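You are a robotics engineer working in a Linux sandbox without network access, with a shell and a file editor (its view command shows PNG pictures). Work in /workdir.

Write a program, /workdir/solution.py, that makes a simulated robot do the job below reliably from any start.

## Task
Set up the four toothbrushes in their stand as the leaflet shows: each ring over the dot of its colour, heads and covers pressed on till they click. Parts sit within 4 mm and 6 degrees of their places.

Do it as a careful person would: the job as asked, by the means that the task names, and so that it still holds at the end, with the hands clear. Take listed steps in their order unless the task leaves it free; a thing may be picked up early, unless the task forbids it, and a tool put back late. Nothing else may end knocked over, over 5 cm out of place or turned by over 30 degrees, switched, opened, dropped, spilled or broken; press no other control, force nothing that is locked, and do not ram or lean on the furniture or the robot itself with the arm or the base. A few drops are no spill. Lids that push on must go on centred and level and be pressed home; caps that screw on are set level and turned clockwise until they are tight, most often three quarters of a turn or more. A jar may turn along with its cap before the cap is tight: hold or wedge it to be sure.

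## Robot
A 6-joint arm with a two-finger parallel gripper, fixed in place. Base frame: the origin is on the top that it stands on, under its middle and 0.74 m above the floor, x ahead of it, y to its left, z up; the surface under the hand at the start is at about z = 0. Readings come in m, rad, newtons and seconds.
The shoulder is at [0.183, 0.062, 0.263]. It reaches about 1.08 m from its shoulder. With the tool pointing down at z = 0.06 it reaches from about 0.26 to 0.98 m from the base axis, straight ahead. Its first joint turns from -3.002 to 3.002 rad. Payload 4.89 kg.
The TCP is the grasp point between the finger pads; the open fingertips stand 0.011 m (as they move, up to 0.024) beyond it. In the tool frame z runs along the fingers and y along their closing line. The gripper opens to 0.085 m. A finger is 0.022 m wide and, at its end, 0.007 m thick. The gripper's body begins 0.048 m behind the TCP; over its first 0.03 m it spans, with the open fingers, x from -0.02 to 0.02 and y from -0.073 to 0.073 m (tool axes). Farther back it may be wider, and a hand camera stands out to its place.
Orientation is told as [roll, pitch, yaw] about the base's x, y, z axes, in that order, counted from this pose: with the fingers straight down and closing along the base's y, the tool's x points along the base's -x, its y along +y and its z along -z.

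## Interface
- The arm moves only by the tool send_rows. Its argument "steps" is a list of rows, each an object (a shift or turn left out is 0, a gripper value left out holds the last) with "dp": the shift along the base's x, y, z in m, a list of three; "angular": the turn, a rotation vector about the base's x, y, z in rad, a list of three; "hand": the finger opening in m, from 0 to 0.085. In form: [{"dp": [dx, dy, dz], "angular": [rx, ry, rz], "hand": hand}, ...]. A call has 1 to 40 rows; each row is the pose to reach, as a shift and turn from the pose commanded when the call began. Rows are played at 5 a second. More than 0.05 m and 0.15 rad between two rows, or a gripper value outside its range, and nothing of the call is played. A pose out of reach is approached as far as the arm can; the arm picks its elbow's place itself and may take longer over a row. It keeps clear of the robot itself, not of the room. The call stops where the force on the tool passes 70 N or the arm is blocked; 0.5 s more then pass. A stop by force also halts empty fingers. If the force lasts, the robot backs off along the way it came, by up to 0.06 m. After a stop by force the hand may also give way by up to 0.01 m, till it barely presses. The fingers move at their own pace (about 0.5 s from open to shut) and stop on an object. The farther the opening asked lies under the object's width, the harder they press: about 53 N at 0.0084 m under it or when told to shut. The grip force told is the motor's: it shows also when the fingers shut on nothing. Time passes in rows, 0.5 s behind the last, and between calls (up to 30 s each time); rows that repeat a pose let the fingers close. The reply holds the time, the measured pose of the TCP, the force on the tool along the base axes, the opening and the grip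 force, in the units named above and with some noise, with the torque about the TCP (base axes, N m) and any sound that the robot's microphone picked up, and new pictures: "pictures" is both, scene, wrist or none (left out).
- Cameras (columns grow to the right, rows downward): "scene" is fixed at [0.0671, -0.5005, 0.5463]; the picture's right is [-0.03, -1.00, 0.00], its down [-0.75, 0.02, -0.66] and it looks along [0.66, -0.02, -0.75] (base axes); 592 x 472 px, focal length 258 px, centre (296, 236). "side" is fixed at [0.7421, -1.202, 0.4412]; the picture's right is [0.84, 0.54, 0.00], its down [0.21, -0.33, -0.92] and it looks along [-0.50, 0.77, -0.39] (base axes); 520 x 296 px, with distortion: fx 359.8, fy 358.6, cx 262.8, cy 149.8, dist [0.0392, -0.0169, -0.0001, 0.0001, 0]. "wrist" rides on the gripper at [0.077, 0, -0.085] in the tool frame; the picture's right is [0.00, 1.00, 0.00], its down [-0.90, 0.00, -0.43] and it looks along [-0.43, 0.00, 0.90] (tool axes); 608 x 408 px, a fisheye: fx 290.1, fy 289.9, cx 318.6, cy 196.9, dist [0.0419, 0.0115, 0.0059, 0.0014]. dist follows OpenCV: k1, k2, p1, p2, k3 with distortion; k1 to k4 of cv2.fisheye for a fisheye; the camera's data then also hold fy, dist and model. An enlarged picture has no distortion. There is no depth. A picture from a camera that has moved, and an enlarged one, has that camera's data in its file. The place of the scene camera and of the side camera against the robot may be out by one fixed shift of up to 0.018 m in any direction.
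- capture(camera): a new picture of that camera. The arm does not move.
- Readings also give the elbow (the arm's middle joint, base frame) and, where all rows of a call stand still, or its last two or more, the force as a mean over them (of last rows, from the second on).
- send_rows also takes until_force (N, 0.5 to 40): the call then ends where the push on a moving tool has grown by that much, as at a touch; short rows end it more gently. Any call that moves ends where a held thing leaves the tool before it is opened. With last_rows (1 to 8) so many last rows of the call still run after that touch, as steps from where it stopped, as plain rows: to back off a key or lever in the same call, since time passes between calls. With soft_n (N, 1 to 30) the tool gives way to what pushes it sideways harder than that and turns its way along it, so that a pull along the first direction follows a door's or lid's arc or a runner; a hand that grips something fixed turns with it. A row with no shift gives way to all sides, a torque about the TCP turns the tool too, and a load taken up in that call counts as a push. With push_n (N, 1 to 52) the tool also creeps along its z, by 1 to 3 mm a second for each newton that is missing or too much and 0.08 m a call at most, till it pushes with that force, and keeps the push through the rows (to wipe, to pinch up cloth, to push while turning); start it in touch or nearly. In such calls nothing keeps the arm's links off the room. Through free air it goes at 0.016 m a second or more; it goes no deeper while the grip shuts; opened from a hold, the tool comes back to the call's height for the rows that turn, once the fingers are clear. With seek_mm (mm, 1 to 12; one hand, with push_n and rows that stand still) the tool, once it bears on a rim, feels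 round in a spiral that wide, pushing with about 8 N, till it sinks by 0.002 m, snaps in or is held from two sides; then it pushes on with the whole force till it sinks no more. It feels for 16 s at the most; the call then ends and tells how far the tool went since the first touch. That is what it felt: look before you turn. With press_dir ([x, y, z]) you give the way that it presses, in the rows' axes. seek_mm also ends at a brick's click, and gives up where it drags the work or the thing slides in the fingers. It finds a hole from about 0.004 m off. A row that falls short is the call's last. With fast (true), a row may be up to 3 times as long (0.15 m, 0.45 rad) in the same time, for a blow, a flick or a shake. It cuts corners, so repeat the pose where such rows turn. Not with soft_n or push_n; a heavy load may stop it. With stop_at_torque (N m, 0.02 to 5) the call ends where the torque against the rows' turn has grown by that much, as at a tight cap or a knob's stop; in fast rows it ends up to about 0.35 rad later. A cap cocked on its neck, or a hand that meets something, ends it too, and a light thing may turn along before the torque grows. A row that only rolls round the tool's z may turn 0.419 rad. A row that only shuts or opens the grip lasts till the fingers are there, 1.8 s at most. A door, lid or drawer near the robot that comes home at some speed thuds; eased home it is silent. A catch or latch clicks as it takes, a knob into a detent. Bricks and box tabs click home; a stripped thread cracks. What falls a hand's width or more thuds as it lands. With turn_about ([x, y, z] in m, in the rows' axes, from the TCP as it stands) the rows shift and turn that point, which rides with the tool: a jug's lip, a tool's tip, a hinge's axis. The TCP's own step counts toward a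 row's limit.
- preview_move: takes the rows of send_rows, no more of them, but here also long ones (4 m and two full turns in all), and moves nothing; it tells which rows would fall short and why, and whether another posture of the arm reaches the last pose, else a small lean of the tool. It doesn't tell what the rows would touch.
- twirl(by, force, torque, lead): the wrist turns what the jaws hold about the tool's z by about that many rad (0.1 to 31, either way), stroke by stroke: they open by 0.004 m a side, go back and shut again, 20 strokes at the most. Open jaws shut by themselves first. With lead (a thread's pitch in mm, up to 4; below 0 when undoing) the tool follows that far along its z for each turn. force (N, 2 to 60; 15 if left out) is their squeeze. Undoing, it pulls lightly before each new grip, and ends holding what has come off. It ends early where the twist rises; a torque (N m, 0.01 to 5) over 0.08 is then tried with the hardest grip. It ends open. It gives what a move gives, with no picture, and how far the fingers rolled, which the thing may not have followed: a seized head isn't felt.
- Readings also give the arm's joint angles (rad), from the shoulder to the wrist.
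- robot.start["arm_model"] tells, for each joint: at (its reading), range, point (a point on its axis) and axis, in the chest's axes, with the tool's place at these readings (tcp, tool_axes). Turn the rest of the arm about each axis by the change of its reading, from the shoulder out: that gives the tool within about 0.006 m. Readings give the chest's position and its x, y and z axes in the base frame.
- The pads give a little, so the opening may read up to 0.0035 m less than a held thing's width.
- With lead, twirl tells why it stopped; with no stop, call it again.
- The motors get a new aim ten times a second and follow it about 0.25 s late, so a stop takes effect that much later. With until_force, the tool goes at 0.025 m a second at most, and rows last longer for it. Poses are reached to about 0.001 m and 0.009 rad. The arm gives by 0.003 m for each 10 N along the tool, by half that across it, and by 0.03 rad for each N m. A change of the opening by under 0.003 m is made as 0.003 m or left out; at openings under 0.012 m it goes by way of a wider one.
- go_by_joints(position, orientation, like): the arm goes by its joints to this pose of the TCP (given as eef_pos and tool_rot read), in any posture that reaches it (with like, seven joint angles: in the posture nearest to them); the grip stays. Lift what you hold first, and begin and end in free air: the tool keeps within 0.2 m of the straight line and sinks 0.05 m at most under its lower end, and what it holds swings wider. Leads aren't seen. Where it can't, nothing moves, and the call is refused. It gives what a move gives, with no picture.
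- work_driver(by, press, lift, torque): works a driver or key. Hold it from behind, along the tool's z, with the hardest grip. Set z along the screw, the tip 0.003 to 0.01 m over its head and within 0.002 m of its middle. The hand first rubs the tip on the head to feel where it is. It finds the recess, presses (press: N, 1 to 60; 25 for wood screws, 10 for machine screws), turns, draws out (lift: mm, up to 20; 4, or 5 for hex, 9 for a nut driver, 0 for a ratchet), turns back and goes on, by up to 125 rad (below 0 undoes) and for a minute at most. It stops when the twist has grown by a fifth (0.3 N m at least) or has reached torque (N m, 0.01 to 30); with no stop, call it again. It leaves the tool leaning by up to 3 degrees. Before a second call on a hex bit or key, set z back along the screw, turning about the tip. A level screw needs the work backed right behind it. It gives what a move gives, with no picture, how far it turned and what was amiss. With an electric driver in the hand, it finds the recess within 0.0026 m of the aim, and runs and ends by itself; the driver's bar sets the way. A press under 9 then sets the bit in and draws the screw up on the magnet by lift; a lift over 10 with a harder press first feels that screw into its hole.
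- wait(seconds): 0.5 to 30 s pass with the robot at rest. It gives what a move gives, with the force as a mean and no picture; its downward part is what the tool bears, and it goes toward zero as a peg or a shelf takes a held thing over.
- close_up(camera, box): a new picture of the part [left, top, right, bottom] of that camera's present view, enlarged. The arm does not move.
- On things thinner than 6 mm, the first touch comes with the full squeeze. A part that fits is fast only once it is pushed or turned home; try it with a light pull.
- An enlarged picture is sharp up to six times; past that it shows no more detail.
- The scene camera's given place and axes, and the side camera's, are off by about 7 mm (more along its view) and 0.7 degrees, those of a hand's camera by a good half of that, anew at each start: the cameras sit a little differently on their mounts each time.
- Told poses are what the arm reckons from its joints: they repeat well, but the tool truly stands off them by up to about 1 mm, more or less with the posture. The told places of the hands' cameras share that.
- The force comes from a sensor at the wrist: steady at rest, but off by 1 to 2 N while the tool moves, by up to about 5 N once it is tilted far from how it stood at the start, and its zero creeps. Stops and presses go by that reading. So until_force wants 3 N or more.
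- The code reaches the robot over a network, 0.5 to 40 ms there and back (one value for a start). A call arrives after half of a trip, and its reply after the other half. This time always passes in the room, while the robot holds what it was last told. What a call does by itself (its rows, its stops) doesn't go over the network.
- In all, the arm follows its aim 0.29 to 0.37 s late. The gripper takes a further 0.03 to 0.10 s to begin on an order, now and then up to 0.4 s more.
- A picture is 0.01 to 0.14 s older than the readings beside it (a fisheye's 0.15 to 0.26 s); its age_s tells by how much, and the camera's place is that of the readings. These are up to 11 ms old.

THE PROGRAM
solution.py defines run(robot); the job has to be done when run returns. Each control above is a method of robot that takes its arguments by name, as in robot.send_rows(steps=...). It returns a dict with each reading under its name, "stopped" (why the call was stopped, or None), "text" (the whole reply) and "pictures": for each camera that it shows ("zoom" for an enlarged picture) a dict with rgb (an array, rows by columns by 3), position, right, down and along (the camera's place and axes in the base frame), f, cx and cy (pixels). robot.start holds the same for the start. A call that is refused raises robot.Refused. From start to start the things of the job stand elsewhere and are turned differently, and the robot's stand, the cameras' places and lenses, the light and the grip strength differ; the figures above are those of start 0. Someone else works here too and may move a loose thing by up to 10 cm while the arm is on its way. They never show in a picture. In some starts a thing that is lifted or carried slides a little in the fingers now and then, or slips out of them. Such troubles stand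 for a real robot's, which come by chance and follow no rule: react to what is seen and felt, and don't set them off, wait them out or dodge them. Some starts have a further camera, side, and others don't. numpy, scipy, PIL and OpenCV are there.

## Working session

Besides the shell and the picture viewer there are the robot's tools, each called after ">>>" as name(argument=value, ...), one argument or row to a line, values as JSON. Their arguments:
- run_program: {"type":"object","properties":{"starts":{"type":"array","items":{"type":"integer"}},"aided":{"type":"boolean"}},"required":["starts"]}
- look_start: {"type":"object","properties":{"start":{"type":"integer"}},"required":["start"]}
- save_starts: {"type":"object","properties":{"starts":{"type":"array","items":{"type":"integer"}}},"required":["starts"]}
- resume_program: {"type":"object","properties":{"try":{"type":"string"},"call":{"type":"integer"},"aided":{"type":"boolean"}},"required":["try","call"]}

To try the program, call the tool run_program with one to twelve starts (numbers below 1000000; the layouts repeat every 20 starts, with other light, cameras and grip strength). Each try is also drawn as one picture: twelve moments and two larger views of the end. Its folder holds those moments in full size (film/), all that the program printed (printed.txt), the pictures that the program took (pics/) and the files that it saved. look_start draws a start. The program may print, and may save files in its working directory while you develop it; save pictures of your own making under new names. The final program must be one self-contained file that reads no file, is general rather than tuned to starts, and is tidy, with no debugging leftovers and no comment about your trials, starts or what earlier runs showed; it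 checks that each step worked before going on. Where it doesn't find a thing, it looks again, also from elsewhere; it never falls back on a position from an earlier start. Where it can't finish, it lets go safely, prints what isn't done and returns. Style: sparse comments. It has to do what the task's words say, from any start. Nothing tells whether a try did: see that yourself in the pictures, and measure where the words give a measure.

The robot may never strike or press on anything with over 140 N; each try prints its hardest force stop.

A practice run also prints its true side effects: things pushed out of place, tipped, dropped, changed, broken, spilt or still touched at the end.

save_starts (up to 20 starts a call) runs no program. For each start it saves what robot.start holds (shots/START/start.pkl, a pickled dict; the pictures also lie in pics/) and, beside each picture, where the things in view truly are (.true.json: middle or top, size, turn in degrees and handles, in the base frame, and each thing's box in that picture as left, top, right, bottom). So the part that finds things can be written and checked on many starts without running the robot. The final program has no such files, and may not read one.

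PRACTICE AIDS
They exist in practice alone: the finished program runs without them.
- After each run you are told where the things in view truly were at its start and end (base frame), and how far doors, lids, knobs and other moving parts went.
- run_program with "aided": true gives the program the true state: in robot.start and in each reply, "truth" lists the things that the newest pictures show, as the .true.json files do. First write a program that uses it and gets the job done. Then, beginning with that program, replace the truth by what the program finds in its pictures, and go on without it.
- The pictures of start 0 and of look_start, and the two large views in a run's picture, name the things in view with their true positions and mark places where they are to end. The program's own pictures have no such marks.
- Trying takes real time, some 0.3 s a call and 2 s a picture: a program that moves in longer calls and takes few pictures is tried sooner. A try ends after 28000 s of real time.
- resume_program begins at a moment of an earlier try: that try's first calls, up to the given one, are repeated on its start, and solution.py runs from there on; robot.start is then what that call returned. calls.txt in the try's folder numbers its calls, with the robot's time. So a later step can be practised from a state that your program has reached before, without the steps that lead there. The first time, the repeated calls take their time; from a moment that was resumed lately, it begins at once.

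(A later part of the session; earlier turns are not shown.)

>>> run_program(
  starts=[1,2,3,4,5,6,8,9,10,15],
  aided=true,
)

```text
start 1: the program ran to its end; ended at 2774 s after 871 calls; force stops 0; side effects: tb handle1 on the floor; picture: runs/050_start1/film.png
truly, at the start (base frame, m): toothbrush stand middle [0.238, -0.542, 0.018], turned 73.0 degrees; toothbrush handle middle [0.197, -0.93, 0.078], turned 90.0 degrees; blue marker ring middle [0.243, -0.785, 0.008], turned -2.0 degrees; toothbrush handle middle [0.197, -0.87, 0.078], turned 90.0 degrees; pink marker ring middle [0.273, -0.93, 0.008], turned 90.0 degrees; toothbrush handle middle [0.197, -0.81, 0.078], turned 90.0 degrees; green marker ring middle [0.273, -0.75, 0.008], turned 90.0 degrees; toothbrush handle middle [0.197, -0.75, 0.078], turned 90.0 degrees; orange marker ring middle [0.339, -0.781, 0.004], turned -108.0 degrees; sonic brush head middle [0.268, -0.352, 0.037], turned 84.0 degrees; travel cover middle [0.191, -0.343, 0.047], turned 84.0 degrees; sonic brush head middle [0.274, -0.292, 0.037], turned 84.0 degrees; travel cover middle [0.198, -0.284, 0.047], turned 84.0 degrees; sonic brush head middle [0.281, -0.232, 0.037], turned 84.0 degrees; travel cover middle [0.204, -0.224, 0.047], turned 84.0 degrees; sonic brush head middle [0.287, -0.173, 0.037], turned 84.0 degrees
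truly, at the end (base frame, m): toothbrush stand middle [0.238, -0.542, 0.018], turned 73.0 degrees; toothbrush handle middle [0.264, -0.455, 0.082], turned 72.0 degrees; blue marker ring middle [0.211, -0.628, 0.13], turned -92.0 degrees; pink marker ring middle [0.229, -0.571, 0.13], turned -177.0 degrees; toothbrush handle middle [0.229, -0.571, 0.082], turned 72.0 degrees; green marker ring middle [0.272, -0.75, 0.008], turned 90.0 degrees; toothbrush handle middle [0.211, -0.628, 0.082], turned 71.0 degrees; orange marker ring middle [0.264, -0.456, 0.13], turned -155.0 degrees; sonic brush head middle [0.268, -0.352, 0.037], turned 84.0 degrees; travel cover middle [0.191, -0.343, 0.047], turned 84.0 degrees; sonic brush head middle [0.274, -0.292, 0.037], turned 84.0 degrees; travel cover middle [0.198, -0.284, 0.047], turned 84.0 degrees; sonic brush head middle [0.281, -0.232, 0.037], turned 84.0 degrees; travel cover middle [0.204, -0.224, 0.047], turned 84.0 degrees; sonic brush head middle [0.287, -0.173, 0.037], turned 84.0 degrees; travel cover middle [0.211, -0.164, 0.047], turned 84.0 degrees
NOT DONE: [('handle', 2, 'it was not found'), ('ring', 2, 'None')]
real 3761 s, cpu 1322 s, pictures 258

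start 2: the program ran to its end; ended at 900 s after 401 calls; force stops 0; side effects: none; picture: runs/050_start2/film.png
truly, at the start (base frame, m): toothbrush stand middle [0.328, -0.578, 0.018], turned -4.0 degrees; toothbrush handle middle [0.297, -0.88, 0.078], turned 90.0 degrees; blue marker ring middle [0.393, -0.742, 0.008], turned 119.0 degrees; toothbrush handle middle [0.297, -0.82, 0.078], turned 90.0 degrees; pink marker ring middle [0.373, -0.88, 0.008], turned 90.0 degrees; toothbrush handle middle [0.297, -0.76, 0.078], turned 90.0 degrees; green marker ring middle [0.373, -0.7, 0.008], turned 90.0 degrees; toothbrush handle middle [0.297, -0.7, 0.078], turned 90.0 degrees; orange marker ring middle [0.373, -0.82, 0.008], turned 90.0 degrees; sonic brush head middle [0.374, -0.3, 0.037], turned 90.0 degrees; travel cover middle [0.297, -0.3, 0.047], turned 90.0 degrees; sonic brush head middle [0.374, -0.24, 0.037], turned 90.0 degrees; travel cover middle [0.297, -0.24, 0.047], turned 90.0 degrees; sonic brush head middle [0.374, -0.18, 0.037], turned 90.0 degrees; travel cover middle [0.297, -0.18, 0.047], turned 90.0 degrees; sonic brush head middle [0.374, -0.12, 0.037], turned 90.0 degrees
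truly, at the end (base frame, m): toothbrush stand middle [0.328, -0.578, 0.018], turned -4.0 degrees; toothbrush handle middle [0.418, -0.584, 0.082], turned -3.0 degrees; blue marker ring middle [0.239, -0.571, 0.13], turned -129.0 degrees; toothbrush handle middle [0.358, -0.581, 0.082], turned -5.0 degrees; pink marker ring middle [0.299, -0.576, 0.13], turned 16.0 degrees; toothbrush handle middle [0.299, -0.575, 0.082], turned -5.0 degrees; green marker ring middle [0.358, -0.58, 0.13], turned -10.0 degrees; toothbrush handle middle [0.239, -0.571, 0.082], turned -2.0 degrees; orange marker ring middle [0.418, -0.585, 0.13], turned -24.0 degrees; sonic brush head middle [0.374, -0.3, 0.037], turned 90.0 degrees; travel cover middle [0.297, -0.3, 0.047], turned 90.0 degrees; sonic brush head middle [0.374, -0.24, 0.037], turned 90.0 degrees; travel cover middle [0.297, -0.24, 0.047], turned 90.0 degrees; sonic brush head middle [0.374, -0.18, 0.037], turned 90.0 degrees; travel cover middle [0.297, -0.18, 0.047], turned 90.0 degrees; sonic brush head middle [0.374, -0.12, 0.037], turned 90.0 degrees
NOT DONE: []
real 1208 s, cpu 167 s, pictures 114

start 3: the program ran to its end; ended at 878 s after 419 calls; force stops 0; side effects: none; picture: runs/050_start3/film.png
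truly, at the start (base frame, m): toothbrush stand middle [0.357, -0.539, 0.018], turned 174.0 degrees; toothbrush handle middle [0.31, -0.85, 0.078], turned 97.0 degrees; blue marker ring middle [0.498, -0.742, 0.004], turned 157.0 degrees; toothbrush handle middle [0.302, -0.79, 0.078], turned 97.0 degrees; pink marker ring middle [0.385, -0.841, 0.008], turned 97.0 degrees; toothbrush handle middle [0.295, -0.731, 0.078], turned 97.0 degrees; green marker ring middle [0.363, -0.662, 0.008], turned 97.0 degrees; toothbrush handle middle [0.288, -0.671, 0.078], turned 97.0 degrees; orange marker ring middle [0.461, -0.805, 0.004], turned 15.0 degrees; sonic brush head middle [0.374, -0.3, 0.037], turned 90.0 degrees; travel cover middle [0.297, -0.3, 0.047], turned 90.0 degrees; sonic brush head middle [0.374, -0.24, 0.037], turned 90.0 degrees; travel cover middle [0.297, -0.24, 0.047], turned 90.0 degrees; sonic brush head middle [0.374, -0.18, 0.037], turned 90.0 degrees; travel cover middle [0.297, -0.18, 0.047], turned 90.0 degrees; sonic brush head middle [0.374, -0.12, 0.037], turned 90.0 degrees
truly, at the end (base frame, m): toothbrush stand middle [0.357, -0.539, 0.018], turned 174.0 degrees; toothbrush handle middle [0.268, -0.53, 0.082], turned 174.0 degrees; blue marker ring middle [0.446, -0.55, 0.13], turned -150.0 degrees; toothbrush handle middle [0.327, -0.536, 0.082], turned 174.0 degrees; pink marker ring middle [0.387, -0.542, 0.13], turned 92.0 degrees; toothbrush handle middle [0.388, -0.542, 0.082], turned 173.0 degrees; green marker ring middle [0.327, -0.537, 0.13], turned 102.0 degrees; toothbrush handle middle [0.446, -0.55, 0.082], turned 175.0 degrees; orange marker ring middle [0.268, -0.53, 0.13], turned 149.0 degrees; sonic brush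 head middle [0.374, -0.3, 0.037], turned 90.0 degrees; travel cover middle [0.297, -0.3, 0.047], turned 90.0 degrees; sonic brush head middle [0.374, -0.24, 0.037], turned 90.0 degrees; travel cover middle [0.297, -0.24, 0.047], turned 90.0 degrees; sonic brush head middle [0.374, -0.18, 0.037], turned 90.0 degrees; travel cover middle [0.297, -0.18, 0.047], turned 90.0 degrees; sonic brush head middle [0.374, -0.12, 0.037], turned 90.0 degrees
NOT DONE: []
real 1251 s, cpu 189 s, pictures 126

start 4: the program ran to its end; ended at 1181 s after 468 calls; force stops 0; side effects: none; picture: runs/050_start4/film.png
truly, at the start (base frame, m): toothbrush stand middle [0.396, -0.557, 0.018], turned 133.0 degrees; toothbrush handle middle [0.297, -0.93, 0.078], turned 90.0 degrees; blue marker ring middle [0.387, -0.869, 0.008], turned 63.0 degrees; toothbrush handle middle [0.297, -0.87, 0.078], turned 90.0 degrees; pink marker ring middle [0.373, -0.93, 0.008], turned 90.0 degrees; toothbrush handle middle [0.297, -0.81, 0.078], turned 90.0 degrees; green marker ring middle [0.373, -0.75, 0.008], turned 90.0 degrees; toothbrush handle middle [0.297, -0.75, 0.078], turned 90.0 degrees; orange marker ring middle [0.432, -0.857, 0.004], turned 3.0 degrees; sonic brush head middle [0.374, -0.35, 0.037], turned 90.0 degrees; travel cover middle [0.297, -0.35, 0.047], turned 90.0 degrees; sonic brush head middle [0.374, -0.29, 0.037], turned 90.0 degrees; travel cover middle [0.297, -0.29, 0.047], turned 90.0 degrees; sonic brush head middle [0.374, -0.23, 0.037], turned 90.0 degrees; travel cover middle [0.297, -0.23, 0.047], turned 90.0 degrees; sonic brush head middle [0.374, -0.17, 0.037], turned 90.0 degrees
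truly, at the end (base frame, m): toothbrush stand middle [0.396, -0.557, 0.018], turned 133.0 degrees; toothbrush handle middle [0.335, -0.492, 0.082], turned 134.0 degrees; blue marker ring middle [0.457, -0.623, 0.13], turned 27.0 degrees; toothbrush handle middle [0.375, -0.534, 0.082], turned 132.0 degrees; pink marker ring middle [0.417, -0.58, 0.13], turned -147.0 degrees; toothbrush handle middle [0.416, -0.579, 0.082], turned 133.0 degrees; green marker ring middle [0.375, -0.535, 0.13], turned 52.0 degrees; toothbrush handle middle [0.457, -0.622, 0.082], turned 134.0 degrees; orange marker ring middle [0.334, -0.492, 0.13], turned 116.0 degrees; sonic brush head middle [0.374, -0.35, 0.037], turned 90.0 degrees; travel cover middle [0.297, -0.35, 0.047], turned 90.0 degrees; sonic brush head middle [0.374, -0.29, 0.037], turned 90.0 degrees; travel cover middle [0.297, -0.29, 0.047], turned 90.0 degrees; sonic brush head middle [0.374, -0.23, 0.037], turned 90.0 degrees; travel cover middle [0.297, -0.23, 0.047], turned 90.0 degrees; sonic brush head middle [0.374, -0.17, 0.037], turned 90.0 degrees
NOT DONE: []
real 1796 s, cpu 370 s, pictures 134

start 5: the program ran to its end; ended at 1922 s after 746 calls; force stops 0; side effects: none; picture: runs/050_start5/film.png
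truly, at the start (base frame, m): toothbrush stand middle [0.42, -0.538, 0.018], turned 67.0 degrees; toothbrush handle middle [0.293, -0.918, 0.078], turned 90.0 degrees; blue marker ring middle [0.448, -0.861, 0.004], turned -123.0 degrees; toothbrush handle middle [0.294, -0.858, 0.078], turned 90.0 degrees; pink marker ring middle [0.369, -0.918, 0.008], turned 90.0 degrees; toothbrush handle middle [0.294, -0.798, 0.078], turned 90.0 degrees; green marker ring middle [0.37, -0.738, 0.008], turned 90.0 degrees; toothbrush handle middle [0.294, -0.738, 0.078], turned 90.0 degrees; orange marker ring middle [0.448, -0.756, 0.004], turned -2.0 degrees; sonic brush head middle [0.374, -0.35, 0.037], turned 90.0 degrees; travel cover middle [0.297, -0.35, 0.047], turned 90.0 degrees; sonic brush head middle [0.374, -0.29, 0.037], turned 90.0 degrees; travel cover middle [0.297, -0.29, 0.047], turned 90.0 degrees; sonic brush head middle [0.374, -0.23, 0.037], turned 90.0 degrees; travel cover middle [0.297, -0.23, 0.047], turned 90.0 degrees; sonic brush head middle [0.374, -0.17, 0.037], turned 90.0 degrees
truly, at the end (base frame, m): toothbrush stand middle [0.42, -0.538, 0.018], turned 67.0 degrees; toothbrush handle middle [0.293, -0.918, 0.078], turned 90.0 degrees; blue marker ring middle [0.448, -0.862, 0.004], turned -123.0 degrees; toothbrush handle middle [0.607, -0.666, 0.014], turned 138.0 degrees; pink marker ring middle [0.369, -0.918, 0.008], turned 90.0 degrees; toothbrush handle middle [0.408, -0.566, 0.082], turned 66.0 degrees; green marker ring middle [0.37, -0.738, 0.008], turned 90.0 degrees; toothbrush handle middle [0.384, -0.621, 0.082], turned 67.0 degrees; orange marker ring middle [0.574, -0.761, 0.004], turned -27.0 degrees; sonic brush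 head middle [0.374, -0.35, 0.037], turned 90.0 degrees; travel cover middle [0.297, -0.35, 0.047], turned 90.0 degrees; sonic brush head middle [0.374, -0.29, 0.037], turned 90.0 degrees; travel cover middle [0.297, -0.29, 0.047], turned 90.0 degrees; sonic brush head middle [0.374, -0.23, 0.037], turned 90.0 degrees; travel cover middle [0.297, -0.23, 0.047], turned 90.0 degrees; sonic brush head middle [0.374, -0.17, 0.037], turned 90.0 degrees
The job is not finished: the arm could not get there.
NOT DONE: [('ring', 0, 'None'), ('ring', 1, 'None'), ('handle', 2, 'the arm could not get there'), ('ring', 2, 'None'), ('handle', 3, 'None'), ('ring', 3, 'None')]
real 2835 s, cpu 613 s, pictures 214

start 6: the program ran to its end; ended at 2191 s after 790 calls; force stops 0; side effects: none; picture: runs/050_start6/film.png
truly, at the start (base frame, m): toothbrush stand middle [0.323, -0.565, 0.018], turned 133.0 degrees; toothbrush handle middle [0.297, -0.93, 0.078], turned 90.0 degrees; blue marker ring middle [0.355, -0.801, 0.008], turned 137.0 degrees; toothbrush handle middle [0.297, -0.87, 0.078], turned 90.0 degrees; pink marker ring middle [0.373, -0.93, 0.008], turned 90.0 degrees; toothbrush handle middle [0.297, -0.81, 0.078], turned 90.0 degrees; green marker ring middle [0.373, -0.75, 0.008], turned 90.0 degrees; toothbrush handle middle [0.297, -0.75, 0.078], turned 90.0 degrees; orange marker ring middle [0.451, -0.833, 0.004], turned -3.0 degrees; sonic brush head middle [0.374, -0.35, 0.037], turned 90.0 degrees; travel cover middle [0.297, -0.35, 0.047], turned 90.0 degrees; sonic brush head middle [0.374, -0.29, 0.037], turned 90.0 degrees; travel cover middle [0.297, -0.29, 0.047], turned 90.0 degrees; sonic brush head middle [0.374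, -0.23, 0.037], turned 90.0 degrees; travel cover middle [0.297, -0.23, 0.047], turned 90.0 degrees; sonic brush head middle [0.374, -0.17, 0.037], turned 90.0 degrees
truly, at the end (base frame, m): toothbrush stand middle [0.323, -0.565, 0.018], turned 133.0 degrees; toothbrush handle middle [0.486, -0.628, 0.014], turned -47.0 degrees; blue marker ring middle [0.355, -0.801, 0.008], turned 137.0 degrees; toothbrush handle middle [0.303, -0.543, 0.082], turned 132.0 degrees; pink marker ring middle [0.373, -0.93, 0.008], turned 90.0 degrees; toothbrush handle middle [0.343, -0.587, 0.082], turned 133.0 degrees; green marker ring middle [0.373, -0.75, 0.008], turned 90.0 degrees; toothbrush handle middle [0.384, -0.631, 0.082], turned 134.0 degrees; orange marker ring middle [0.451, -0.833, 0.004], turned -3.0 degrees; sonic brush head middle [0.374, -0.35, 0.037], turned 90.0 degrees; travel cover middle [0.297, -0.35, 0.047], turned 90.0 degrees; sonic brush head middle [0.374, -0.29, 0.037], turned 90.0 degrees; travel cover middle [0.297, -0.29, 0.047], turned 90.0 degrees; sonic brush head middle [0.374, -0.23, 0.037], turned 90.0 degrees; travel cover middle [0.297, -0.23, 0.047], turned 90.0 degrees; sonic brush head middle [0.374, -0.17, 0.037], turned 90.0 degrees
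The job is not finished: the arm could not get there.
NOT DONE: [('ring', 0, 'None'), ('ring', 1, 'None'), ('ring', 2, 'None'), ('handle', 3, 'the arm could not get there'), ('ring', 3, 'None')]
real 3101 s, cpu 519 s, pictures 211

start 8: the program ran to its end; ended at 900 s after 382 calls; force stops 0; side effects: none; picture: runs/050_start8/film.png
truly, at the start (base frame, m): toothbrush stand middle [0.394, -0.481, 0.018], turned 126.0 degrees; toothbrush handle middle [0.297, -0.88, 0.078], turned 90.0 degrees; blue marker ring middle [0.373, -0.76, 0.008], turned 90.0 degrees; toothbrush handle middle [0.297, -0.82, 0.078], turned 90.0 degrees; pink marker ring middle [0.373, -0.88, 0.008], turned 90.0 degrees; toothbrush handle middle [0.297, -0.76, 0.078], turned 90.0 degrees; green marker ring middle [0.373, -0.7, 0.008], turned 90.0 degrees; toothbrush handle middle [0.297, -0.7, 0.078], turned 90.0 degrees; orange marker ring middle [0.457, -0.798, 0.004], turned 159.0 degrees; sonic brush head middle [0.374, -0.3, 0.037], turned 90.0 degrees; travel cover middle [0.297, -0.3, 0.047], turned 90.0 degrees; sonic brush head middle [0.374, -0.24, 0.037], turned 90.0 degrees; travel cover middle [0.297, -0.24, 0.047], turned 90.0 degrees; sonic brush head middle [0.374, -0.18, 0.037], turned 90.0 degrees; travel cover middle [0.297, -0.18, 0.047], turned 90.0 degrees; sonic brush head middle [0.374, -0.12, 0.037], turned 90.0 degrees
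truly, at the end (base frame, m): toothbrush stand middle [0.394, -0.481, 0.018], turned 126.0 degrees; toothbrush handle middle [0.341, -0.409, 0.082], turned 125.0 degrees; blue marker ring middle [0.447, -0.555, 0.13], turned -175.0 degrees; toothbrush handle middle [0.376, -0.457, 0.082], turned 125.0 degrees; pink marker ring middle [0.411, -0.506, 0.13], turned 126.0 degrees; toothbrush handle middle [0.411, -0.506, 0.082], turned 127.0 degrees; green marker ring middle [0.376, -0.458, 0.13], turned 99.0 degrees; toothbrush handle middle [0.446, -0.555, 0.082], turned 126.0 degrees; orange marker ring middle [0.34, -0.409, 0.13], turned -175.0 degrees; sonic brush head middle [0.374, -0.3, 0.037], turned 90.0 degrees; travel cover middle [0.297, -0.3, 0.047], turned 90.0 degrees; sonic brush head middle [0.374, -0.24, 0.037], turned 90.0 degrees; travel cover middle [0.297, -0.24, 0.047], turned 90.0 degrees; sonic brush head middle [0.374, -0.18, 0.037], turned 90.0 degrees; travel cover middle [0.297, -0.18, 0.047], turned 90.0 degrees; sonic brush head middle [0.374, -0.12, 0.037], turned 90.0 degrees
NOT DONE: []
real 1427 s, cpu 263 s, pictures 105

start 9: the program ran to its end; ended at 1878 s after 668 calls; force stops 0; side effects: none; picture: runs/050_start9/film.png
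truly, at the start (base frame, m): toothbrush stand middle [0.398, -0.478, 0.018], turned -123.0 degrees; toothbrush handle middle [0.297, -0.88, 0.078], turned 90.0 degrees; blue marker ring middle [0.451, -0.74, 0.004], turned -39.0 degrees; toothbrush handle middle [0.297, -0.82, 0.078], turned 90.0 degrees; pink marker ring middle [0.373, -0.88, 0.008], turned 90.0 degrees; toothbrush handle middle [0.297, -0.76, 0.078], turned 90.0 degrees; green marker ring middle [0.373, -0.7, 0.008], turned 90.0 degrees; toothbrush handle middle [0.297, -0.7, 0.078], turned 90.0 degrees; orange marker ring middle [0.457, -0.785, 0.004], turned -166.0 degrees; sonic brush head middle [0.374, -0.3, 0.037], turned 90.0 degrees; travel cover middle [0.297, -0.3, 0.047], turned 90.0 degrees; sonic brush head middle [0.374, -0.24, 0.037], turned 90.0 degrees; travel cover middle [0.297, -0.24, 0.047], turned 90.0 degrees; sonic brush head middle [0.374, -0.18, 0.037], turned 90.0 degrees; travel cover middle [0.297, -0.18, 0.047], turned 90.0 degrees; sonic brush head middle [0.374, -0.12, 0.037], turned 90.0 degrees
truly, at the end (base frame, m): toothbrush stand middle [0.398, -0.478, 0.018], turned -123.0 degrees; toothbrush handle middle [0.349, -0.553, 0.082], turned -122.0 degrees; blue marker ring middle [0.447, -0.403, 0.13], turned 119.0 degrees; toothbrush handle middle [0.382, -0.503, 0.082], turned -122.0 degrees; pink marker ring middle [0.373, -0.88, 0.008], turned 90.0 degrees; toothbrush handle middle [0.169, -0.348, 0.014], turned 172.0 degrees; green marker ring middle [0.381, -0.502, 0.13], turned -172.0 degrees; toothbrush handle middle [0.447, -0.403, 0.082], turned -124.0 degrees; orange marker ring middle [0.349, -0.554, 0.13], turned -38.0 degrees; sonic brush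 head middle [0.374, -0.3, 0.037], turned 90.0 degrees; travel cover middle [0.297, -0.3, 0.047], turned 90.0 degrees; sonic brush head middle [0.374, -0.24, 0.037], turned 90.0 degrees; travel cover middle [0.297, -0.24, 0.047], turned 90.0 degrees; sonic brush head middle [0.374, -0.18, 0.037], turned 90.0 degrees; travel cover middle [0.297, -0.18, 0.047], turned 90.0 degrees; sonic brush head middle [0.374, -0.12, 0.037], turned 90.0 degrees
NOT DONE: [('handle', 1, 'the arm could not get there'), ('ring', 1, 'None')]
real 2442 s, cpu 580 s, pictures 210

start 10: the program ran to its end; ended at 803 s after 363 calls; force stops 0; side effects: none; picture: runs/050_start10/film.png
truly, at the start (base frame, m): toothbrush stand middle [0.324, -0.51, 0.018], turned 97.0 degrees; toothbrush handle middle [0.297, -0.88, 0.078], turned 90.0 degrees; blue marker ring middle [0.396, -0.755, 0.008], turned 163.0 degrees; toothbrush handle middle [0.297, -0.82, 0.078], turned 90.0 degrees; pink marker ring middle [0.373, -0.88, 0.008], turned 90.0 degrees; toothbrush handle middle [0.297, -0.76, 0.078], turned 90.0 degrees; green marker ring middle [0.373, -0.7, 0.008], turned 90.0 degrees; toothbrush handle middle [0.297, -0.7, 0.078], turned 90.0 degrees; orange marker ring middle [0.373, -0.82, 0.008], turned 90.0 degrees; sonic brush head middle [0.374, -0.3, 0.037], turned 90.0 degrees; travel cover middle [0.297, -0.3, 0.047], turned 90.0 degrees; sonic brush head middle [0.374, -0.24, 0.037], turned 90.0 degrees; travel cover middle [0.297, -0.24, 0.047], turned 90.0 degrees; sonic brush head middle [0.374, -0.18, 0.037], turned 90.0 degrees; travel cover middle [0.297, -0.18, 0.047], turned 90.0 degrees; sonic brush head middle [0.374, -0.12, 0.037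], turned 90.0 degrees
truly, at the end (base frame, m): toothbrush stand middle [0.324, -0.51, 0.018], turned 97.0 degrees; toothbrush handle middle [0.313, -0.421, 0.082], turned 97.0 degrees; blue marker ring middle [0.336, -0.6, 0.13], turned -139.0 degrees; toothbrush handle middle [0.32, -0.481, 0.082], turned 96.0 degrees; pink marker ring middle [0.328, -0.54, 0.13], turned 57.0 degrees; toothbrush handle middle [0.328, -0.54, 0.082], turned 98.0 degrees; green marker ring middle [0.32, -0.481, 0.13], turned 138.0 degrees; toothbrush handle middle [0.336, -0.6, 0.082], turned 106.0 degrees; orange marker ring middle [0.313, -0.421, 0.13], turned 98.0 degrees; sonic brush head middle [0.374, -0.3, 0.037], turned 90.0 degrees; travel cover middle [0.297, -0.3, 0.047], turned 90.0 degrees; sonic brush head middle [0.374, -0.24, 0.037], turned 90.0 degrees; travel cover middle [0.297, -0.24, 0.047], turned 90.0 degrees; sonic brush head middle [0.374, -0.18, 0.037], turned 90.0 degrees; travel cover middle [0.297, -0.18, 0.047], turned 90.0 degrees; sonic brush head middle [0.374, -0.12, 0.037], turned 90.0 degrees
NOT DONE: [('handle', 0, 'test drop')]
real 1199 s, cpu 195 s, pictures 102

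start 15: the program ran to its end; ended at 798 s after 358 calls; force stops 0; side effects: none; picture: runs/050_start15/film.png
truly, at the start (base frame, m): toothbrush stand middle [0.345, -0.506, 0.018], turned -20.0 degrees; toothbrush handle middle [0.227, -0.842, 0.078], turned 77.0 degrees; blue marker ring middle [0.352, -0.743, 0.008], turned 51.0 degrees; toothbrush handle middle [0.241, -0.783, 0.078], turned 77.0 degrees; pink marker ring middle [0.301, -0.858, 0.008], turned 77.0 degrees; toothbrush handle middle [0.254, -0.725, 0.078], turned 77.0 degrees; green marker ring middle [0.341, -0.683, 0.008], turned 77.0 degrees; toothbrush handle middle [0.267, -0.666, 0.078], turned 77.0 degrees; orange marker ring middle [0.359, -0.824, 0.004], turned -17.0 degrees; sonic brush head middle [0.319, -0.305, 0.037], turned 85.0 degrees; travel cover middle [0.242, -0.298, 0.047], turned 85.0 degrees; sonic brush head middle [0.324, -0.245, 0.037], turned 85.0 degrees; travel cover middle [0.247, -0.238, 0.047], turned 85.0 degrees; sonic brush head middle [0.329, -0.185, 0.037], turned 85.0 degrees; travel cover middle [0.253, -0.178, 0.047], turned 85.0 degrees; sonic brush head middle [0.335, -0.125, 0.037], turned 85.0 degrees
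truly, at the end (base frame, m): toothbrush stand middle [0.345, -0.506, 0.018], turned -20.0 degrees; toothbrush handle middle [0.429, -0.537, 0.082], turned -21.0 degrees; blue marker ring middle [0.261, -0.473, 0.13], turned -58.0 degrees; toothbrush handle middle [0.374, -0.516, 0.082], turned -20.0 degrees; pink marker ring middle [0.317, -0.495, 0.13], turned 6.0 degrees; toothbrush handle middle [0.318, -0.495, 0.082], turned -20.0 degrees; green marker ring middle [0.374, -0.515, 0.13], turned -74.0 degrees; toothbrush handle middle [0.261, -0.474, 0.082], turned -20.0 degrees; orange marker ring middle [0.43, -0.536, 0.13], turned -137.0 degrees; sonic brush head middle [0.319, -0.305, 0.037], turned 85.0 degrees; travel cover middle [0.242, -0.298, 0.047], turned 85.0 degrees; sonic brush head middle [0.324, -0.245, 0.037], turned 85.0 degrees; travel cover middle [0.247, -0.238, 0.047], turned 85.0 degrees; sonic brush head middle [0.329, -0.185, 0.037], turned 85.0 degrees; travel cover middle [0.253, -0.178, 0.047], turned 85.0 degrees; sonic brush head middle [0.335, -0.125, 0.037], turned 85.0 degrees
NOT DONE: []
real 1096 s, cpu 161 s, pictures 101
```

```bash
cd /workdir && cp solution_v6_plain.py solution.py; python3 summ.py 050 | cut -c1-150
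```

```text
== 050_start1
29 [handle 0] LET GO handle row 3 [ 211.2 -627.9  172.8]
30 [handle 0] Dropped('test drop')
95 [handle 0] Dropped('it slipped out of the fingers')
137 [handle 1] LET GO handle row 1 [ 205.5 -741.2  189.6]
138 [handle 1] Dropped('test drop')
177 [handle 1] Dropped('it slipped out of the fingers')
269 [handle 2] LET GO handle row 9 [ 236.5 -584.3  284.8]
270 [handle 2] Dropped('test drop')
403 [handle 2] Trouble('the arm could not get there')
706 [handle 2] Missing('it was not found')
727 [handle 3] Dropped('it slipped out of the fingers')
756 [handle 3] Dropped('it slipped out of the fingers')
795 [handle 3] slid 0.0040
   handle 0: fit_on×3 carry×2 review×2 search_for×2 stand_up×1 park×1
   handle 1: fit_on×3 carry×2 review×2 search_for×2 stand_up×2 park×2
   handle 2: fit_on×2 review×2 search_for×1
   handle 3: fit_on×3 review×2 search_for×2
== 050_start2
30 [handle 0] LET GO handle row 11 [ 242.8 -581.7  175. ]
31 [handle 0] Dropped('test drop')
97 [handle 1] LET GO handle row 11 [ 297.2 -594.9  176.2]
98 [handle 1] Dropped('test drop')
142 [handle 1] slid 0.0911
170 [handle 2] LET GO handle row 1 [ 303.2 -742.2  185.6]
171 [handle 2] Dropped('test drop')
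223 [handle 2] slid 0.0876
250 [handle 3] LET GO handle row 26 [ 376.2 -611.9  286.9]
251 [handle 3] Dropped('test drop')
284 [bluering 0] HemmedIn('there is no way to take hold of it')
305 [bluering 0] HemmedIn('there is no way to take hold of it')
   handle 0: fit_on×2 carry×2 review×1 search_for×1
   handle 1: fit_on×2 carry×2 review×1 search_for×1 stand_up×1 park×1
   handle 2: fit_on×2 carry×2 review×1 search_for×1 stand_up×1 park×1
   handle 3: fit_on×2 carry×2 review×1 search_for×1
   bluering 0: fit_on×3 drag×2 review×2
== 050_start3
30 [handle 0] LET GO handle row 11 [ 447.2 -548.2  173.4]
31 [handle 0] Dropped('test drop')
67 [handle 1] LET GO handle row 3 [ 336.4 -645.6  181.7]
68 [handle 1] Dropped('test drop')
108 [handle 1] Dropped('it slipped out of the fingers')
136 [handle 1] slid 0.0047
151 [handle 2] LET GO handle row 13 [ 327.9 -535.8  173.3]
152 [handle 2] Dropped('test drop')
188 [handle 3] LET GO handle row 11 [ 271.4 -561.1  176.8]
189 [handle 3] Dropped('test drop')
240 [handle 3] Trouble('the arm could not get there')
256 [handle 3] slid 0.0056
267 [handle 3] Trouble('it is not where it was')
   handle 0: fit_on×2 review×1 search_for×1
   handle 1: fit_on×3 carry×2 review×2 search_for×2
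   handle 2: fit_on×2 review×1 search_for×1
   handle 3: fit_on×4 carry×2 review×3 search_for×2 stand_up×2 park×3
== 050_start4
30 [handle 0] LET GO handle row 4 [ 378.8 -632.2  179.7]
31 [handle 0] Dropped('test drop')
101 [handle 1] LET GO handle row 2 [ 322.2 -698.8  183.6]
102 [handle 1] Dropped('test drop')
142 [handle 1] slid 0.0830
169 [handle 2] LET GO handle row 4 [ 311.2 -686.5  183.2]
170 [handle 2] Dropped('test drop')
242 [handle 3] LET GO handle row 3 [ 294.8 -775.5  186.9]
243 [handle 3] Dropped('test drop')
310 [handle 3] HemmedIn('there is no way to take hold of it')
394 [pinkring 1] Trouble('it is not where it was')
   handle 0: fit_on×2 carry×2 review×1 search_for×1 stand_up×1 park×1
   handle 1: fit_on×2 carry×2 review×1 search_for×1 stand_up×1 park×1
   handle 2: fit_on×2 carry×2 review×1 search_for×1 stand_up×1 park×1
   handle 3: fit_on×3 carry×2 review×2 search_for×2 stand_up×2 drag×1 park×1
   pinkring 1: fit_on×2 review×1
== 050_start5
30 [handle 0] LET GO handle row 2 [ 354.5 -660.4  178.8]
31 [handle 0] Dropped('test drop')
111 [handle 1] LET GO handle row 6 [ 356.1 -621.1  285.3]
112 [handle 1] Dropped('test drop')
151 [handle 1] HemmedIn('there is no way to take hold of it')
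220 [handle 2] LET GO handle row 6 [ 335.9 -672.   285.3]
221 [handle 2] Dropped('test drop')
400 [handle 2] Trouble('the arm could not get there')
417 [handle 2] Trouble('the arm could not get there')
434 [handle 2] Trouble('the arm could not get there')
451 [handle 2] Trouble('the arm could not get there')
468 [handle 2] Trouble('the arm could not get there')
485 [handle 2] Trouble('the arm could not get there')
502 [handle 2] Trouble('the arm could not get there')
519 [handle 2] Trouble('the arm could not get there')
536 [handle 2] Trouble('the arm could not get there')
553 [handle 2] Trouble('the arm could not get there')
570 [handle 2] Trouble('the arm could not get there')
587 [handle 2] Trouble('the arm could not get there')
604 [handle 2] Trouble('the arm could not get there')
621 [handle 2] Trouble('the arm could not get there')
638 [handle 2] Trouble('the arm could not get there')
655 [handle 2] Trouble('the arm could not get there')
672 [handle 2] Trouble('the arm could not get there')
689 [handle 2] Trouble('the arm could not get there')
706 [handle 2] Trouble('the arm could not get there')
723 [handle 2] Trouble('the arm could not get there')
   handle 0: fit_on×2 carry×2 review×1 search_for×1 stand_up×1 park×1
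   handle 1: fit_on×3 carry×2 review×2 search_for×2 stand_up×2 drag×1 park×1
   handle 2: fit_on×2 review×20 search_for×1 stand_up×1 park×21
== 050_start6
30 [handle 0] LET GO handle row 3 [ 338.  -644.3  179.5]
31 [handle 0] Dropped('test drop')
73 [handle 0] slid 0.0656
102 [handle 1] LET GO handle row 3 [ 304.3 -665.2  181.8]
103 [handle 1] Dropped('test drop')
258 [handle 2] LET GO handle row 5 [ 285.4 -644.3  180.8]
259 [handle 2] Dropped('test drop')
305 [handle 2] slid 0.0684
332 [handle 3] LET GO handle row 1 [ 285.8 -854.3  192.7]
333 [handle 3] Dropped('test drop')
426 [handle 3] Trouble('the arm could not get there')
445 [handle 3] Trouble('the arm could not get there')
464 [handle 3] Trouble('the arm could not get there')
483 [handle 3] Trouble('the arm could not get there')
502 [handle 3] Trouble('the arm could not get there')
521 [handle 3] Trouble('the arm could not get there')
540 [handle 3] Trouble('the arm could not get there')
559 [handle 3] Trouble('the arm could not get there')
578 [handle 3] Trouble('the arm could not get there')
597 [handle 3] Trouble('the arm could not get there')
616 [handle 3] Trouble('the arm could not get there')
635 [handle 3] Trouble('the arm could not get there')
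654 [handle 3] Trouble('the arm could not get there')
673 [handle 3] Trouble('the arm could not get there')
692 [handle 3] Trouble('the arm could not get there')
711 [handle 3] Trouble('the arm could not get there')
730 [handle 3] Trouble('the arm could not get there')
749 [handle 3] Trouble('the arm could not get there')
768 [handle 3] Trouble('the arm could not get there')
787 [handle 3] Trouble('the arm could not get there')
   handle 0: fit_on×2 carry×2 review×1 search_for×1 stand_up×1 park×1
   handle 1: fit_on×2 carry×2 review×1 search_for×1 stand_up×1 park×2
   handle 2: fit_on×2 carry×2 review×1 search_for×1 stand_up×1 park×1
   handle 3: fit_on×2 review×20 search_for×1 stand_up×1 park×21
== 050_start8
30 [handle 0] LET GO handle row 6 [ 446.7 -554.   175.3]
31 [handle 0] Dropped('test drop')
103 [handle 1] LET GO handle row 7 [ 411.  -505.5  175.4]
104 [handle 1] Dropped('test drop')
129 [handle 2] LET GO handle row 4 [ 336.9 -638.1  188.8]
130 [handle 2] Dropped('test drop')
240 [handle 3] LET GO handle row 4 [ 314.3 -682.9  191.3]
241 [handle 3] Dropped('test drop')
287 [handle 3] slid 0.0887
   handle 0: fit_on×2 carry×2 review×1 search_for×1 stand_up×1 park×1
   handle 1: fit_on×2 review×1 search_for×1
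   handle 2: fit_on×2 carry×2 review×1 search_for×1 stand_up×1 park×2
   handle 3: fit_on×2 carry×2 review×1 search_for×1 stand_up×1 park×1
== 050_start9
30 [handle 0] LET GO handle row 19 [ 446.2 -402.5  175.9]
31 [handle 0] Dropped('test drop')
56 [handle 1] LET GO handle row 17 [ 400.7 -490.6  175.5]
57 [handle 1] Dropped('test drop')
115 [handle 1] HemmedIn('there is no way to take hold of it')
145 [handle 1] Trouble('the arm could not get there')
164 [handle 1] Trouble('the arm could not get there')
183 [handle 1] Trouble('the arm could not get there')
202 [handle 1] Trouble('the arm could not get there')
221 [handle 1] Trouble('the arm could not get there')
240 [handle 1] Trouble('the arm could not get there')
259 [handle 1] Trouble('the arm could not get there')
278 [handle 1] Trouble('the arm could not get there')
297 [handle 1] Trouble('the arm could not get there')
316 [handle 1] Trouble('the arm could not get there')
334 [handle 2] LET GO handle row 15 [ 362.7 -560.2  177.3]
335 [handle 2] Dropped('test drop')
409 [handle 3] LET GO handle row 11 [ 315.8 -627.   181.1]
410 [handle 3] Dropped('test drop')
505 [handle 3] HemmedIn('there is no way to take hold of it')
556 [handle 3] Trouble('the fingers met something on the way down')
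   handle 0: fit_on×2 review×1 search_for×1
   handle 1: fit_on×12 review×12 search_for×2 stand_up×11 drag×1
   handle 2: fit_on×2 carry×2 review×1 search_for×1 stand_up×1 park×1
   handle 3: fit_on×4 carry×2 review×3 search_for×2 stand_up×3 drag×1 park×2
== 050_start10
30 [handle 0] LET GO handle row 3 [ 336.8 -600.   173.3]
31 [handle 0] Dropped('test drop')
57 [handle 1] LET GO handle row 7 [ 329.1 -540.6  285. ]
58 [handle 1] Dropped('test drop')
116 [handle 2] LET GO handle row 9 [ 319.4 -518.5  285.2]
117 [handle 2] Dropped('test drop')
185 [handle 2] slid 0.0718
214 [handle 3] LET GO handle row 1 [ 299.1 -802.8  191.8]
215 [handle 3] Dropped('test drop')
255 [handle 3] slid 0.0074
   handle 0: fit_on×2 review×1 search_for×1
   handle 1: fit_on×2 carry×2 review×1 search_for×1
   handle 2: fit_on×2 carry×2 review×1 search_for×1 stand_up×1 park×2
   handle 3: fit_on×2 carry×2 review×1 search_for×1 stand_up×1 park×1
== 050_start15
30 [handle 0] LET GO handle row 16 [ 264.5 -570.   181.8]
31 [handle 0] Dropped('test drop')
87 [handle 1] LET GO handle row 30 [ 312.3 -514.2  175.9]
88 [handle 1] Dropped('test drop')
140 [handle 2] LET GO handle row 24 [ 342.9 -577.   178. ]
141 [handle 2] Dropped('test drop')
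185 [handle 2] slid 0.0687
215 [handle 3] LET GO handle row 7 [ 305.9 -670.6  181.7]
216 [handle 3] Dropped('test drop')
255 [handle 3] slid 0.0863
   handle 0: fit_on×2 carry×2 review×1 search_for×1
   handle 1: fit_on×2 carry×2 review×1 search_for×1
   handle 2: fit_on×2 carry×2 review×1 search_for×1 stand_up×1 park×1
   handle 3: fit_on×2 carry×2 review×1 search_for×1 stand_up×1 park×1
```

```bash
cd /workdir && for a in "5 384 417" "6 410 445" "9 128 164" "3 226 241" "1 385 404"; do set -- $a; echo "=== $1"; awk -v a=$2 -v b=$3 '$1>=a && $1<=b' runs/050_start$1/trace.txt | grep -v -E " fit |button|picture|= \[|fit_slab|candidates|free_spots|low_room|walls|floors|resting" | cut -c1-175 | head -48; done
```

```text
=== 5
384       . 28 rows [ 501.6 -753.9  157.6] F [0.1 1.4 0.7] w 85.0  
386       . 20 rows [ 526.6 -759.4  157.7] F [-0.8  0.9 -0.2] w 85.0  
387       = True
387     > plan_rescue handle
387      = (<<run_path>.Pose object at 0x7f1a208f1b50>, True)
388     . 2 rows [ 525.8 -759.2  230.7] F [-0.5  0.9 -0.4] w 85.0  
389     . 25 rows [ 435.9 -614.3  231. ] F [-0.3  1.9  0.9] w 85.0  
390     . 13 rows [ 517.5 -749.3  231.9] F [-0.6  2.2  0.2] w 85.0  
390     > grasp handle
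391      . 7 rows [ 516.4 -748.9  106.3] F [-0.1  1.9  1.2] w 36.3  
392      . 16 rows [ 517.4 -749.5   31.5] F [-0.1  1.8  0.9] w 36.3  
393      . 3 rows [ 517.4 -749.5   31.6] F [-1.   2.1  1. ] w 26.9  
393     > park True
394      . 6 rows [ 517.6 -749.3  250.6] F [-0.5  1.9 -0.3] w 26.9  
395      . 24 rows [ 515.3 -704.8  252.3] F [ 0.7 -0.7 -1.8] w 26.9  
396      . 4 rows [ 515.3 -704.7  252.3] F [ 0.7 -1.  -2. ] w 26.9  
396      > sidestep
397       . 6 rows [ 626.8 -655.7  251.9] F [ 0.9 -1.  -1.7] w 26.9  
398      . 6 rows [ 531.3 -715.5  252.3] F [ 0.7 -0.6 -1.2] w 26.9  
399      . 8 rows [ 531.9 -714.7  469.5] F [ 0.9 -0.7 -1.9] w 26.9  
400      . 9 rows [ 526.6 -718.1  302.2] F [ 0.5 -0.9 -1.7] w 26.9  
400      ! Trouble('the arm could not get there')
400     ! Trouble('the arm could not get there')
400    ! Trouble('the arm could not get there')
400   > recover handle 2 the arm could not get there
400    > review
401     . 19 rows [ 461.1 -538.3  254.2] F [-0.4  0.7 -1.3] w 26.9  
403     . 11 rows [ 366.6 -804.9  229.9] F [-0.3  0.2 -1.3] w 26.9  
405     . 17 rows [ 375.5 -258.7  230.8] F [-0.2  0.  -1. ] w 26.9  
406     > find_rings
407      . 16 rows [ 431.8 -755.5  218.7] F [ 0.   0.8 -1.3] w 26.9  
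409      . 17 rows [ 412.1 -859.2  218.8] F [-1.   1.2 -0.9] w 26.9  
410    > park
411     . 2 rows [ 411.2 -859.7  274.6] F [-0.3 -0.2 -0.5] w 26.9  
412     . 20 rows [ 473.9 -710.2  256.9] F [ 0.7 -1.1 -1.4] w 26.9  
413     . 5 rows [ 473.9 -710.2  256.6] F [ 0.8 -1.1 -1.2] w 26.9  
413     > sidestep
414      . 6 rows [ 587.6 -667.1  257.2] F [ 0.8 -1.  -1.2] w 26.9  
415     . 6 rows [ 535.8 -742.1  252.3] F [ 0.8 -1.  -1.7] w 26.9  
416     . 8 rows [ 534.3 -741.4  469.4] F [ 0.8 -1.1 -1.4] w 26.9  
417     . 9 rows [ 528.7 -752.3  322.3] F [ 1.  -1.  -1.5] w 26.9  
417     ! Trouble('the arm could not get there')
417    ! Trouble('the arm could not get there')
417   > recover handle 2 the arm could not get there
417    > review
=== 6
410       . 24 rows [ 420.9 -610.7  177.3] F [ 0.7  0.1 -0.3] w 85.3  
411       . 17 rows [ 499.9 -752.2  157.1] F [0.4 0.1 0.1] w 85.3  
412       = True
412     > plan_rescue handle
412      = (<<run_path>.Pose object at 0x7fae135b6270>, True)
413     . 2 rows [ 500.4 -752.8  230.8] F [ 0.2 -0.3 -0.5] w 85.3  
414     . 20 rows [ 516.4 -741.2  228.7] F [-0.3  0.5  0.4] w 85.3  
414     > grasp handle
415      . 7 rows [ 515.1 -741.2  103.7] F [0.  0.5 0.4] w 37.6  
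416      . 17 rows [ 516.1 -741.1   28.5] F [-0.1  0.3  0.9] w 37.6  
417      . 3 rows [ 517.  -740.8   28.9] F [0.6 0.1 0.6] w 26.9  
417     > park True
418      . 6 rows [ 517.6 -741.   247.1] F [ 0.1  0.3 -1. ] w 26.9  
419      . 30 rows [ 440.  -603.6  261.8] F [ 0.4  0.3 -0.7] w 26.9  
420      . 18 rows [ 501.9 -694.4  270.8] F [-0.5  1.   1.1] w 26.9  
421      . 5 rows [ 501.9 -694.4  270.6] F [-0.8  1.1  1.1] w 26.9  
421      > sidestep
422       . 6 rows [ 519.3 -707.4  270.2] F [-0.4  0.8  1. ] w 26.9  
423      . 4 rows [ 519.3 -707.4  270.4] F [-0.3  0.9  1.1] w 26.9  
424      . 7 rows [ 519.  -707.5  470.2] F [-0.2  0.6  0.7] w 26.9  
426      . 24 rows [ 450.2 -656.   335.4] F [-0.5  0.9  1.5] w 26.9  
426      ! Trouble('the arm could not get there')
426     ! Trouble('the arm could not get there')
426    ! Trouble('the arm could not get there')
426   > recover handle 3 the arm could not get there
426    > review
427     . 32 rows [ 365.2 -566.   253.7] F [0.  0.1 0.1] w 26.9  
429     . 11 rows [ 372.2 -818.4  230.2] F [-0.2  1.  -0.6] w 26.9  
431     . 17 rows [ 378.4 -259.5  229.4] F [-0.3 -0.2 -0.7] w 26.9  
432     > find_rings
433      . 16 rows [ 437.7 -770.   218.8] F [ 0.   0.6 -0.6] w 26.9  
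435      . 21 rows [ 396.5 -867.6  218.1] F [ 0.1  0.6 -0.8] w 26.9  
436    > park
437     . 1 rows [ 396.5 -867.4  255.6] F [ 0.1  0.  -0.8] w 26.9  
438     . 30 rows [ 389.7 -635.9  267.1] F [ 0.1 -0.2 -1. ] w 26.9  
439     . 18 rows [ 498.6 -711.1  272.9] F [-0.5  0.7  1.1] w 26.9  
440     . 4 rows [ 498.3 -711.4  273. ] F [-0.6  0.9  1.2] w 26.9  
440     > sidestep
441      . 5 rows [ 510.7 -726.4  273.3] F [-0.7  0.7  1.6] w 26.9  
442     . 4 rows [ 510.6 -726.4  273.3] F [-0.7  0.7  1.3] w 26.9  
443     . 7 rows [ 510.9 -726.9  469.8] F [0.1 0.5 0.8] w 26.9  
445     . 24 rows [ 451.4 -656.1  335.5] F [-0.3  0.8  1. ] w 26.9  
445     ! Trouble('the arm could not get there')
445    ! Trouble('the arm could not get there')
445   > recover handle 3 the arm could not get there
445    > review
=== 9
129     . 20 rows [ 376.3 -209.4  230.6] F [ 0.1 -2.  -1.3] w 85.1  
130     > find_rings
131      . 14 rows [ 435.6 -718.6  231.8] F [ 0.5 -1.7 -1.5] w 85.1  
132      . 3 rows [ 436.4 -718.5  218.5] F [-0.2 -1.8 -1.3] w 85.1  
134      . 16 rows [ 414.1 -822.   232. ] F [ 0.6 -1.  -0.4] w 85.1  
135      . 3 rows [ 415.3 -823.   219. ] F [ 1.2 -1.2 -0.2] w 85.1  
136   > fit_on handle 1
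136    > search_for handle 1
137     . 1 rows [ 415.2 -822.7  231.9] F [ 0.5 -1.4 -0.7] w 85.1  
137     > examine handle
137      > locate_lying handle
138       . 25 rows [ 256.6 -512.9  181.3] F [ 0.3 -0.8 -0.3] w 85.1  
139       . 21 rows [ 179.1 -361.   157.6] F [ 0.1 -1.2 -0.7] w 85.1  
141       . 20 rows [ 172.2 -398.   157.7] F [ 0.3 -1.1  0.2] w 85.1  
142       . 15 rows [ 147.3 -357.1  157.6] F [-0.3 -1.2  0.1] w 85.1  
143       = True
143      = True
143    > stand_up handle
143     > plan_rescue handle
143      = (<<run_path>.Pose object at 0x7f118dfd7cb0>, True)
144     . 2 rows [ 147.4 -357.1  230.8] F [ 0.4 -0.9 -0.3] w 85.1  
145     . 24 rows [ 173.7 -341.4  231.7] F [ 1.  -1.5 -0.5] w 85.1  
145     > grasp handle
145      ! Trouble('the arm could not get there')
145     ! Trouble('the arm could not get there')
145    ! Trouble('the arm could not get there')
145   > recover handle 1 the arm could not get there
146    . 1 rows [ 173.4 -341.   247.7] F [ 1.4 -1.3 -1.2] w 37.5  
146    > review
147     . 24 rows [ 440.4 -478.9  253.9] F [-0.2 -1.8 -1.5] w 85.1  
149     . 11 rows [ 375.8 -789.2  230.7] F [ 0.  -1.7 -1.1] w 85.1  
151     . 18 rows [ 376.2 -209.3  229.6] F [ 0.2 -1.9 -1. ] w 85.1  
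152     > find_rings
153      . 16 rows [ 435.8 -718.2  218.2] F [ 0.2 -1.3 -1. ] w 85.1  
155      . 16 rows [ 415.  -822.8  218.6] F [ 0.6 -0.7 -1. ] w 85.1  
156   > fit_on handle 1
156    > confirm handle
156     > locate_lying handle
157      . 25 rows [ 258.8 -511.1  177.8] F [ 0.3 -1.5 -0.1] w 85.1  
158      . 21 rows [ 183.3 -360.3  157.9] F [-0.2 -1.8 -0.9] w 85.1  
160      . 20 rows [ 177.8 -395.9  158.1] F [ 1.1 -1.2  0.3] w 85.1  
161      . 15 rows [ 152.8 -355.8  157.6] F [-1.1 -0.8 -0.3] w 85.1  
162      = True
162    > stand_up handle
162     > plan_rescue handle
162      = (<<run_path>.Pose object at 0x7f118df40710>, True)
163     . 2 rows [ 152.7 -355.7  231.2] F [-1.  -0.6 -0.1] w 85.1  
164     . 24 rows [ 173.2 -341.6  231.2] F [ 0.3 -1.7 -0.5] w 85.1  
=== 3
227       . 18 rows [ 274.8 -595.3  159.6] F [-0.4  1.6 -0.6] w 85.3  
228       = True
228      = True
228    > stand_up handle
228     > plan_rescue handle
228      = (<<run_path>.Pose object at 0x7f6b853ebc50>, True)
229     . 2 rows [ 274.9 -595.3  230.3] F [-0.3  1.3 -0.6] w 85.3  
230     . 19 rows [ 256.3 -614.7  242.5] F [ 1.  -2.9 -0.4] w 85.3  
230     > grasp handle
231      . 7 rows [ 256.8 -614.9  117.4] F [ 1.1 -3.2 -0.2] w 36.7  
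232      . 17 rows [ 256.7 -614.9   41.6] F [ 0.7 -2.6 -0.2] w 36.7  
233      . 3 rows [ 256.7 -615.    41.8] F [ 0.9 -2.6 -0.2] w 26.5  
233     > park True
234      NEW toothbrush handle [ 258. -581.  280.] 141.0 63
234      . 6 rows [ 256.5 -615.4  277.1] F [ 1.1 -3.2 -1.1] w 26.5  
235      NEW toothbrush handle [ 424. -414.  240.] -154.0 176
235      . 22 rows [ 430.3 -403.1  272.9] F [ 1.1  4.7 -1.2] w 26.5  
236      . 4 rows [ 430.2 -403.2  272.6] F [ 0.9  4.7 -1.1] w 26.5  
236      > sidestep
237       NEW toothbrush handle [ 442. -424.  240.] -154.0 176
237       . 4 rows [ 448.3 -413.4  272.2] F [ 1.   4.6 -1.4] w 26.5  
238      . 4 rows [ 448.2 -413.5  272.3] F [ 1.3  4.7 -1. ] w 26.5  
239      NEW toothbrush handle [ 442. -424.  249.] -154.0 176
239      . 7 rows [ 448.2 -413.6  281.4] F [ 1.7  5.  -1.4] w 26.5  
240      . 4 rows [ 448.2 -413.6  281.3] F [ 1.3  4.5 -1.3] w 26.5  
240      ! Trouble('the arm could not get there')
240     ! Trouble('the arm could not get there')
240    ! Trouble('the arm could not get there')
240   > recover handle 3 the arm could not get there
241    . 1 rows [ 448.2 -413.6  281.3] F [ 1.4  4.9 -1.3] w 26.5  
241    > review
=== 1
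386     . 7 rows [  88.5 -243.4  232. ] F [0.6 0.2 0.1] w 85.3  
387     . 3 rows [  88.1 -242.3  222.5] F [0.7 0.2 0.5] w 85.3  
388     > examine handle
388      > locate_lying handle
390       . 20 rows [ 133.7 -212.9  157.9] F [ 0.5 -0.9  0.2] w 85.3  
393       . 26 rows [ 157.7 -215.8  156.7] F [ 0.7 -0.3  0.3] w 85.3  
394       = False
395      . 2 rows [ 157.2 -215.2  231.3] F [ 0.9 -0.3 -0.3] w 85.3  
395      = False
395     > examine handle
395      > locate_lying handle
397       . 21 rows [ 125.5 -298.8  226.7] F [ 0.8 -0.7 -0.1] w 85.3  
398       . 5 rows [ 125.5 -298.9  226.7] F [ 0.8 -1.   0.1] w 85.3  
398       > sidestep
399        . 7 rows [ 126.1 -319.2  269.9] F [ 0.8 -0.2  0.1] w 85.3  
400       . 6 rows [ 125.6 -316.8  267.8] F [ 0.3 -0.7  0.3] w 85.3  
401       . 8 rows [ 125.5 -316.9  469.9] F [ 0.5 -0.4 -0.9] w 85.3  
403       . 22 rows [ 125.8 -308.3  237.7] F [ 0.7 -0.3 -0.1] w 85.3  
403       ! Trouble('the arm could not get there')
403      = False
404     . 14 rows [ 488.4 -643.   232.4] F [ 0.5  0.6 -0.2] w 85.3  
```

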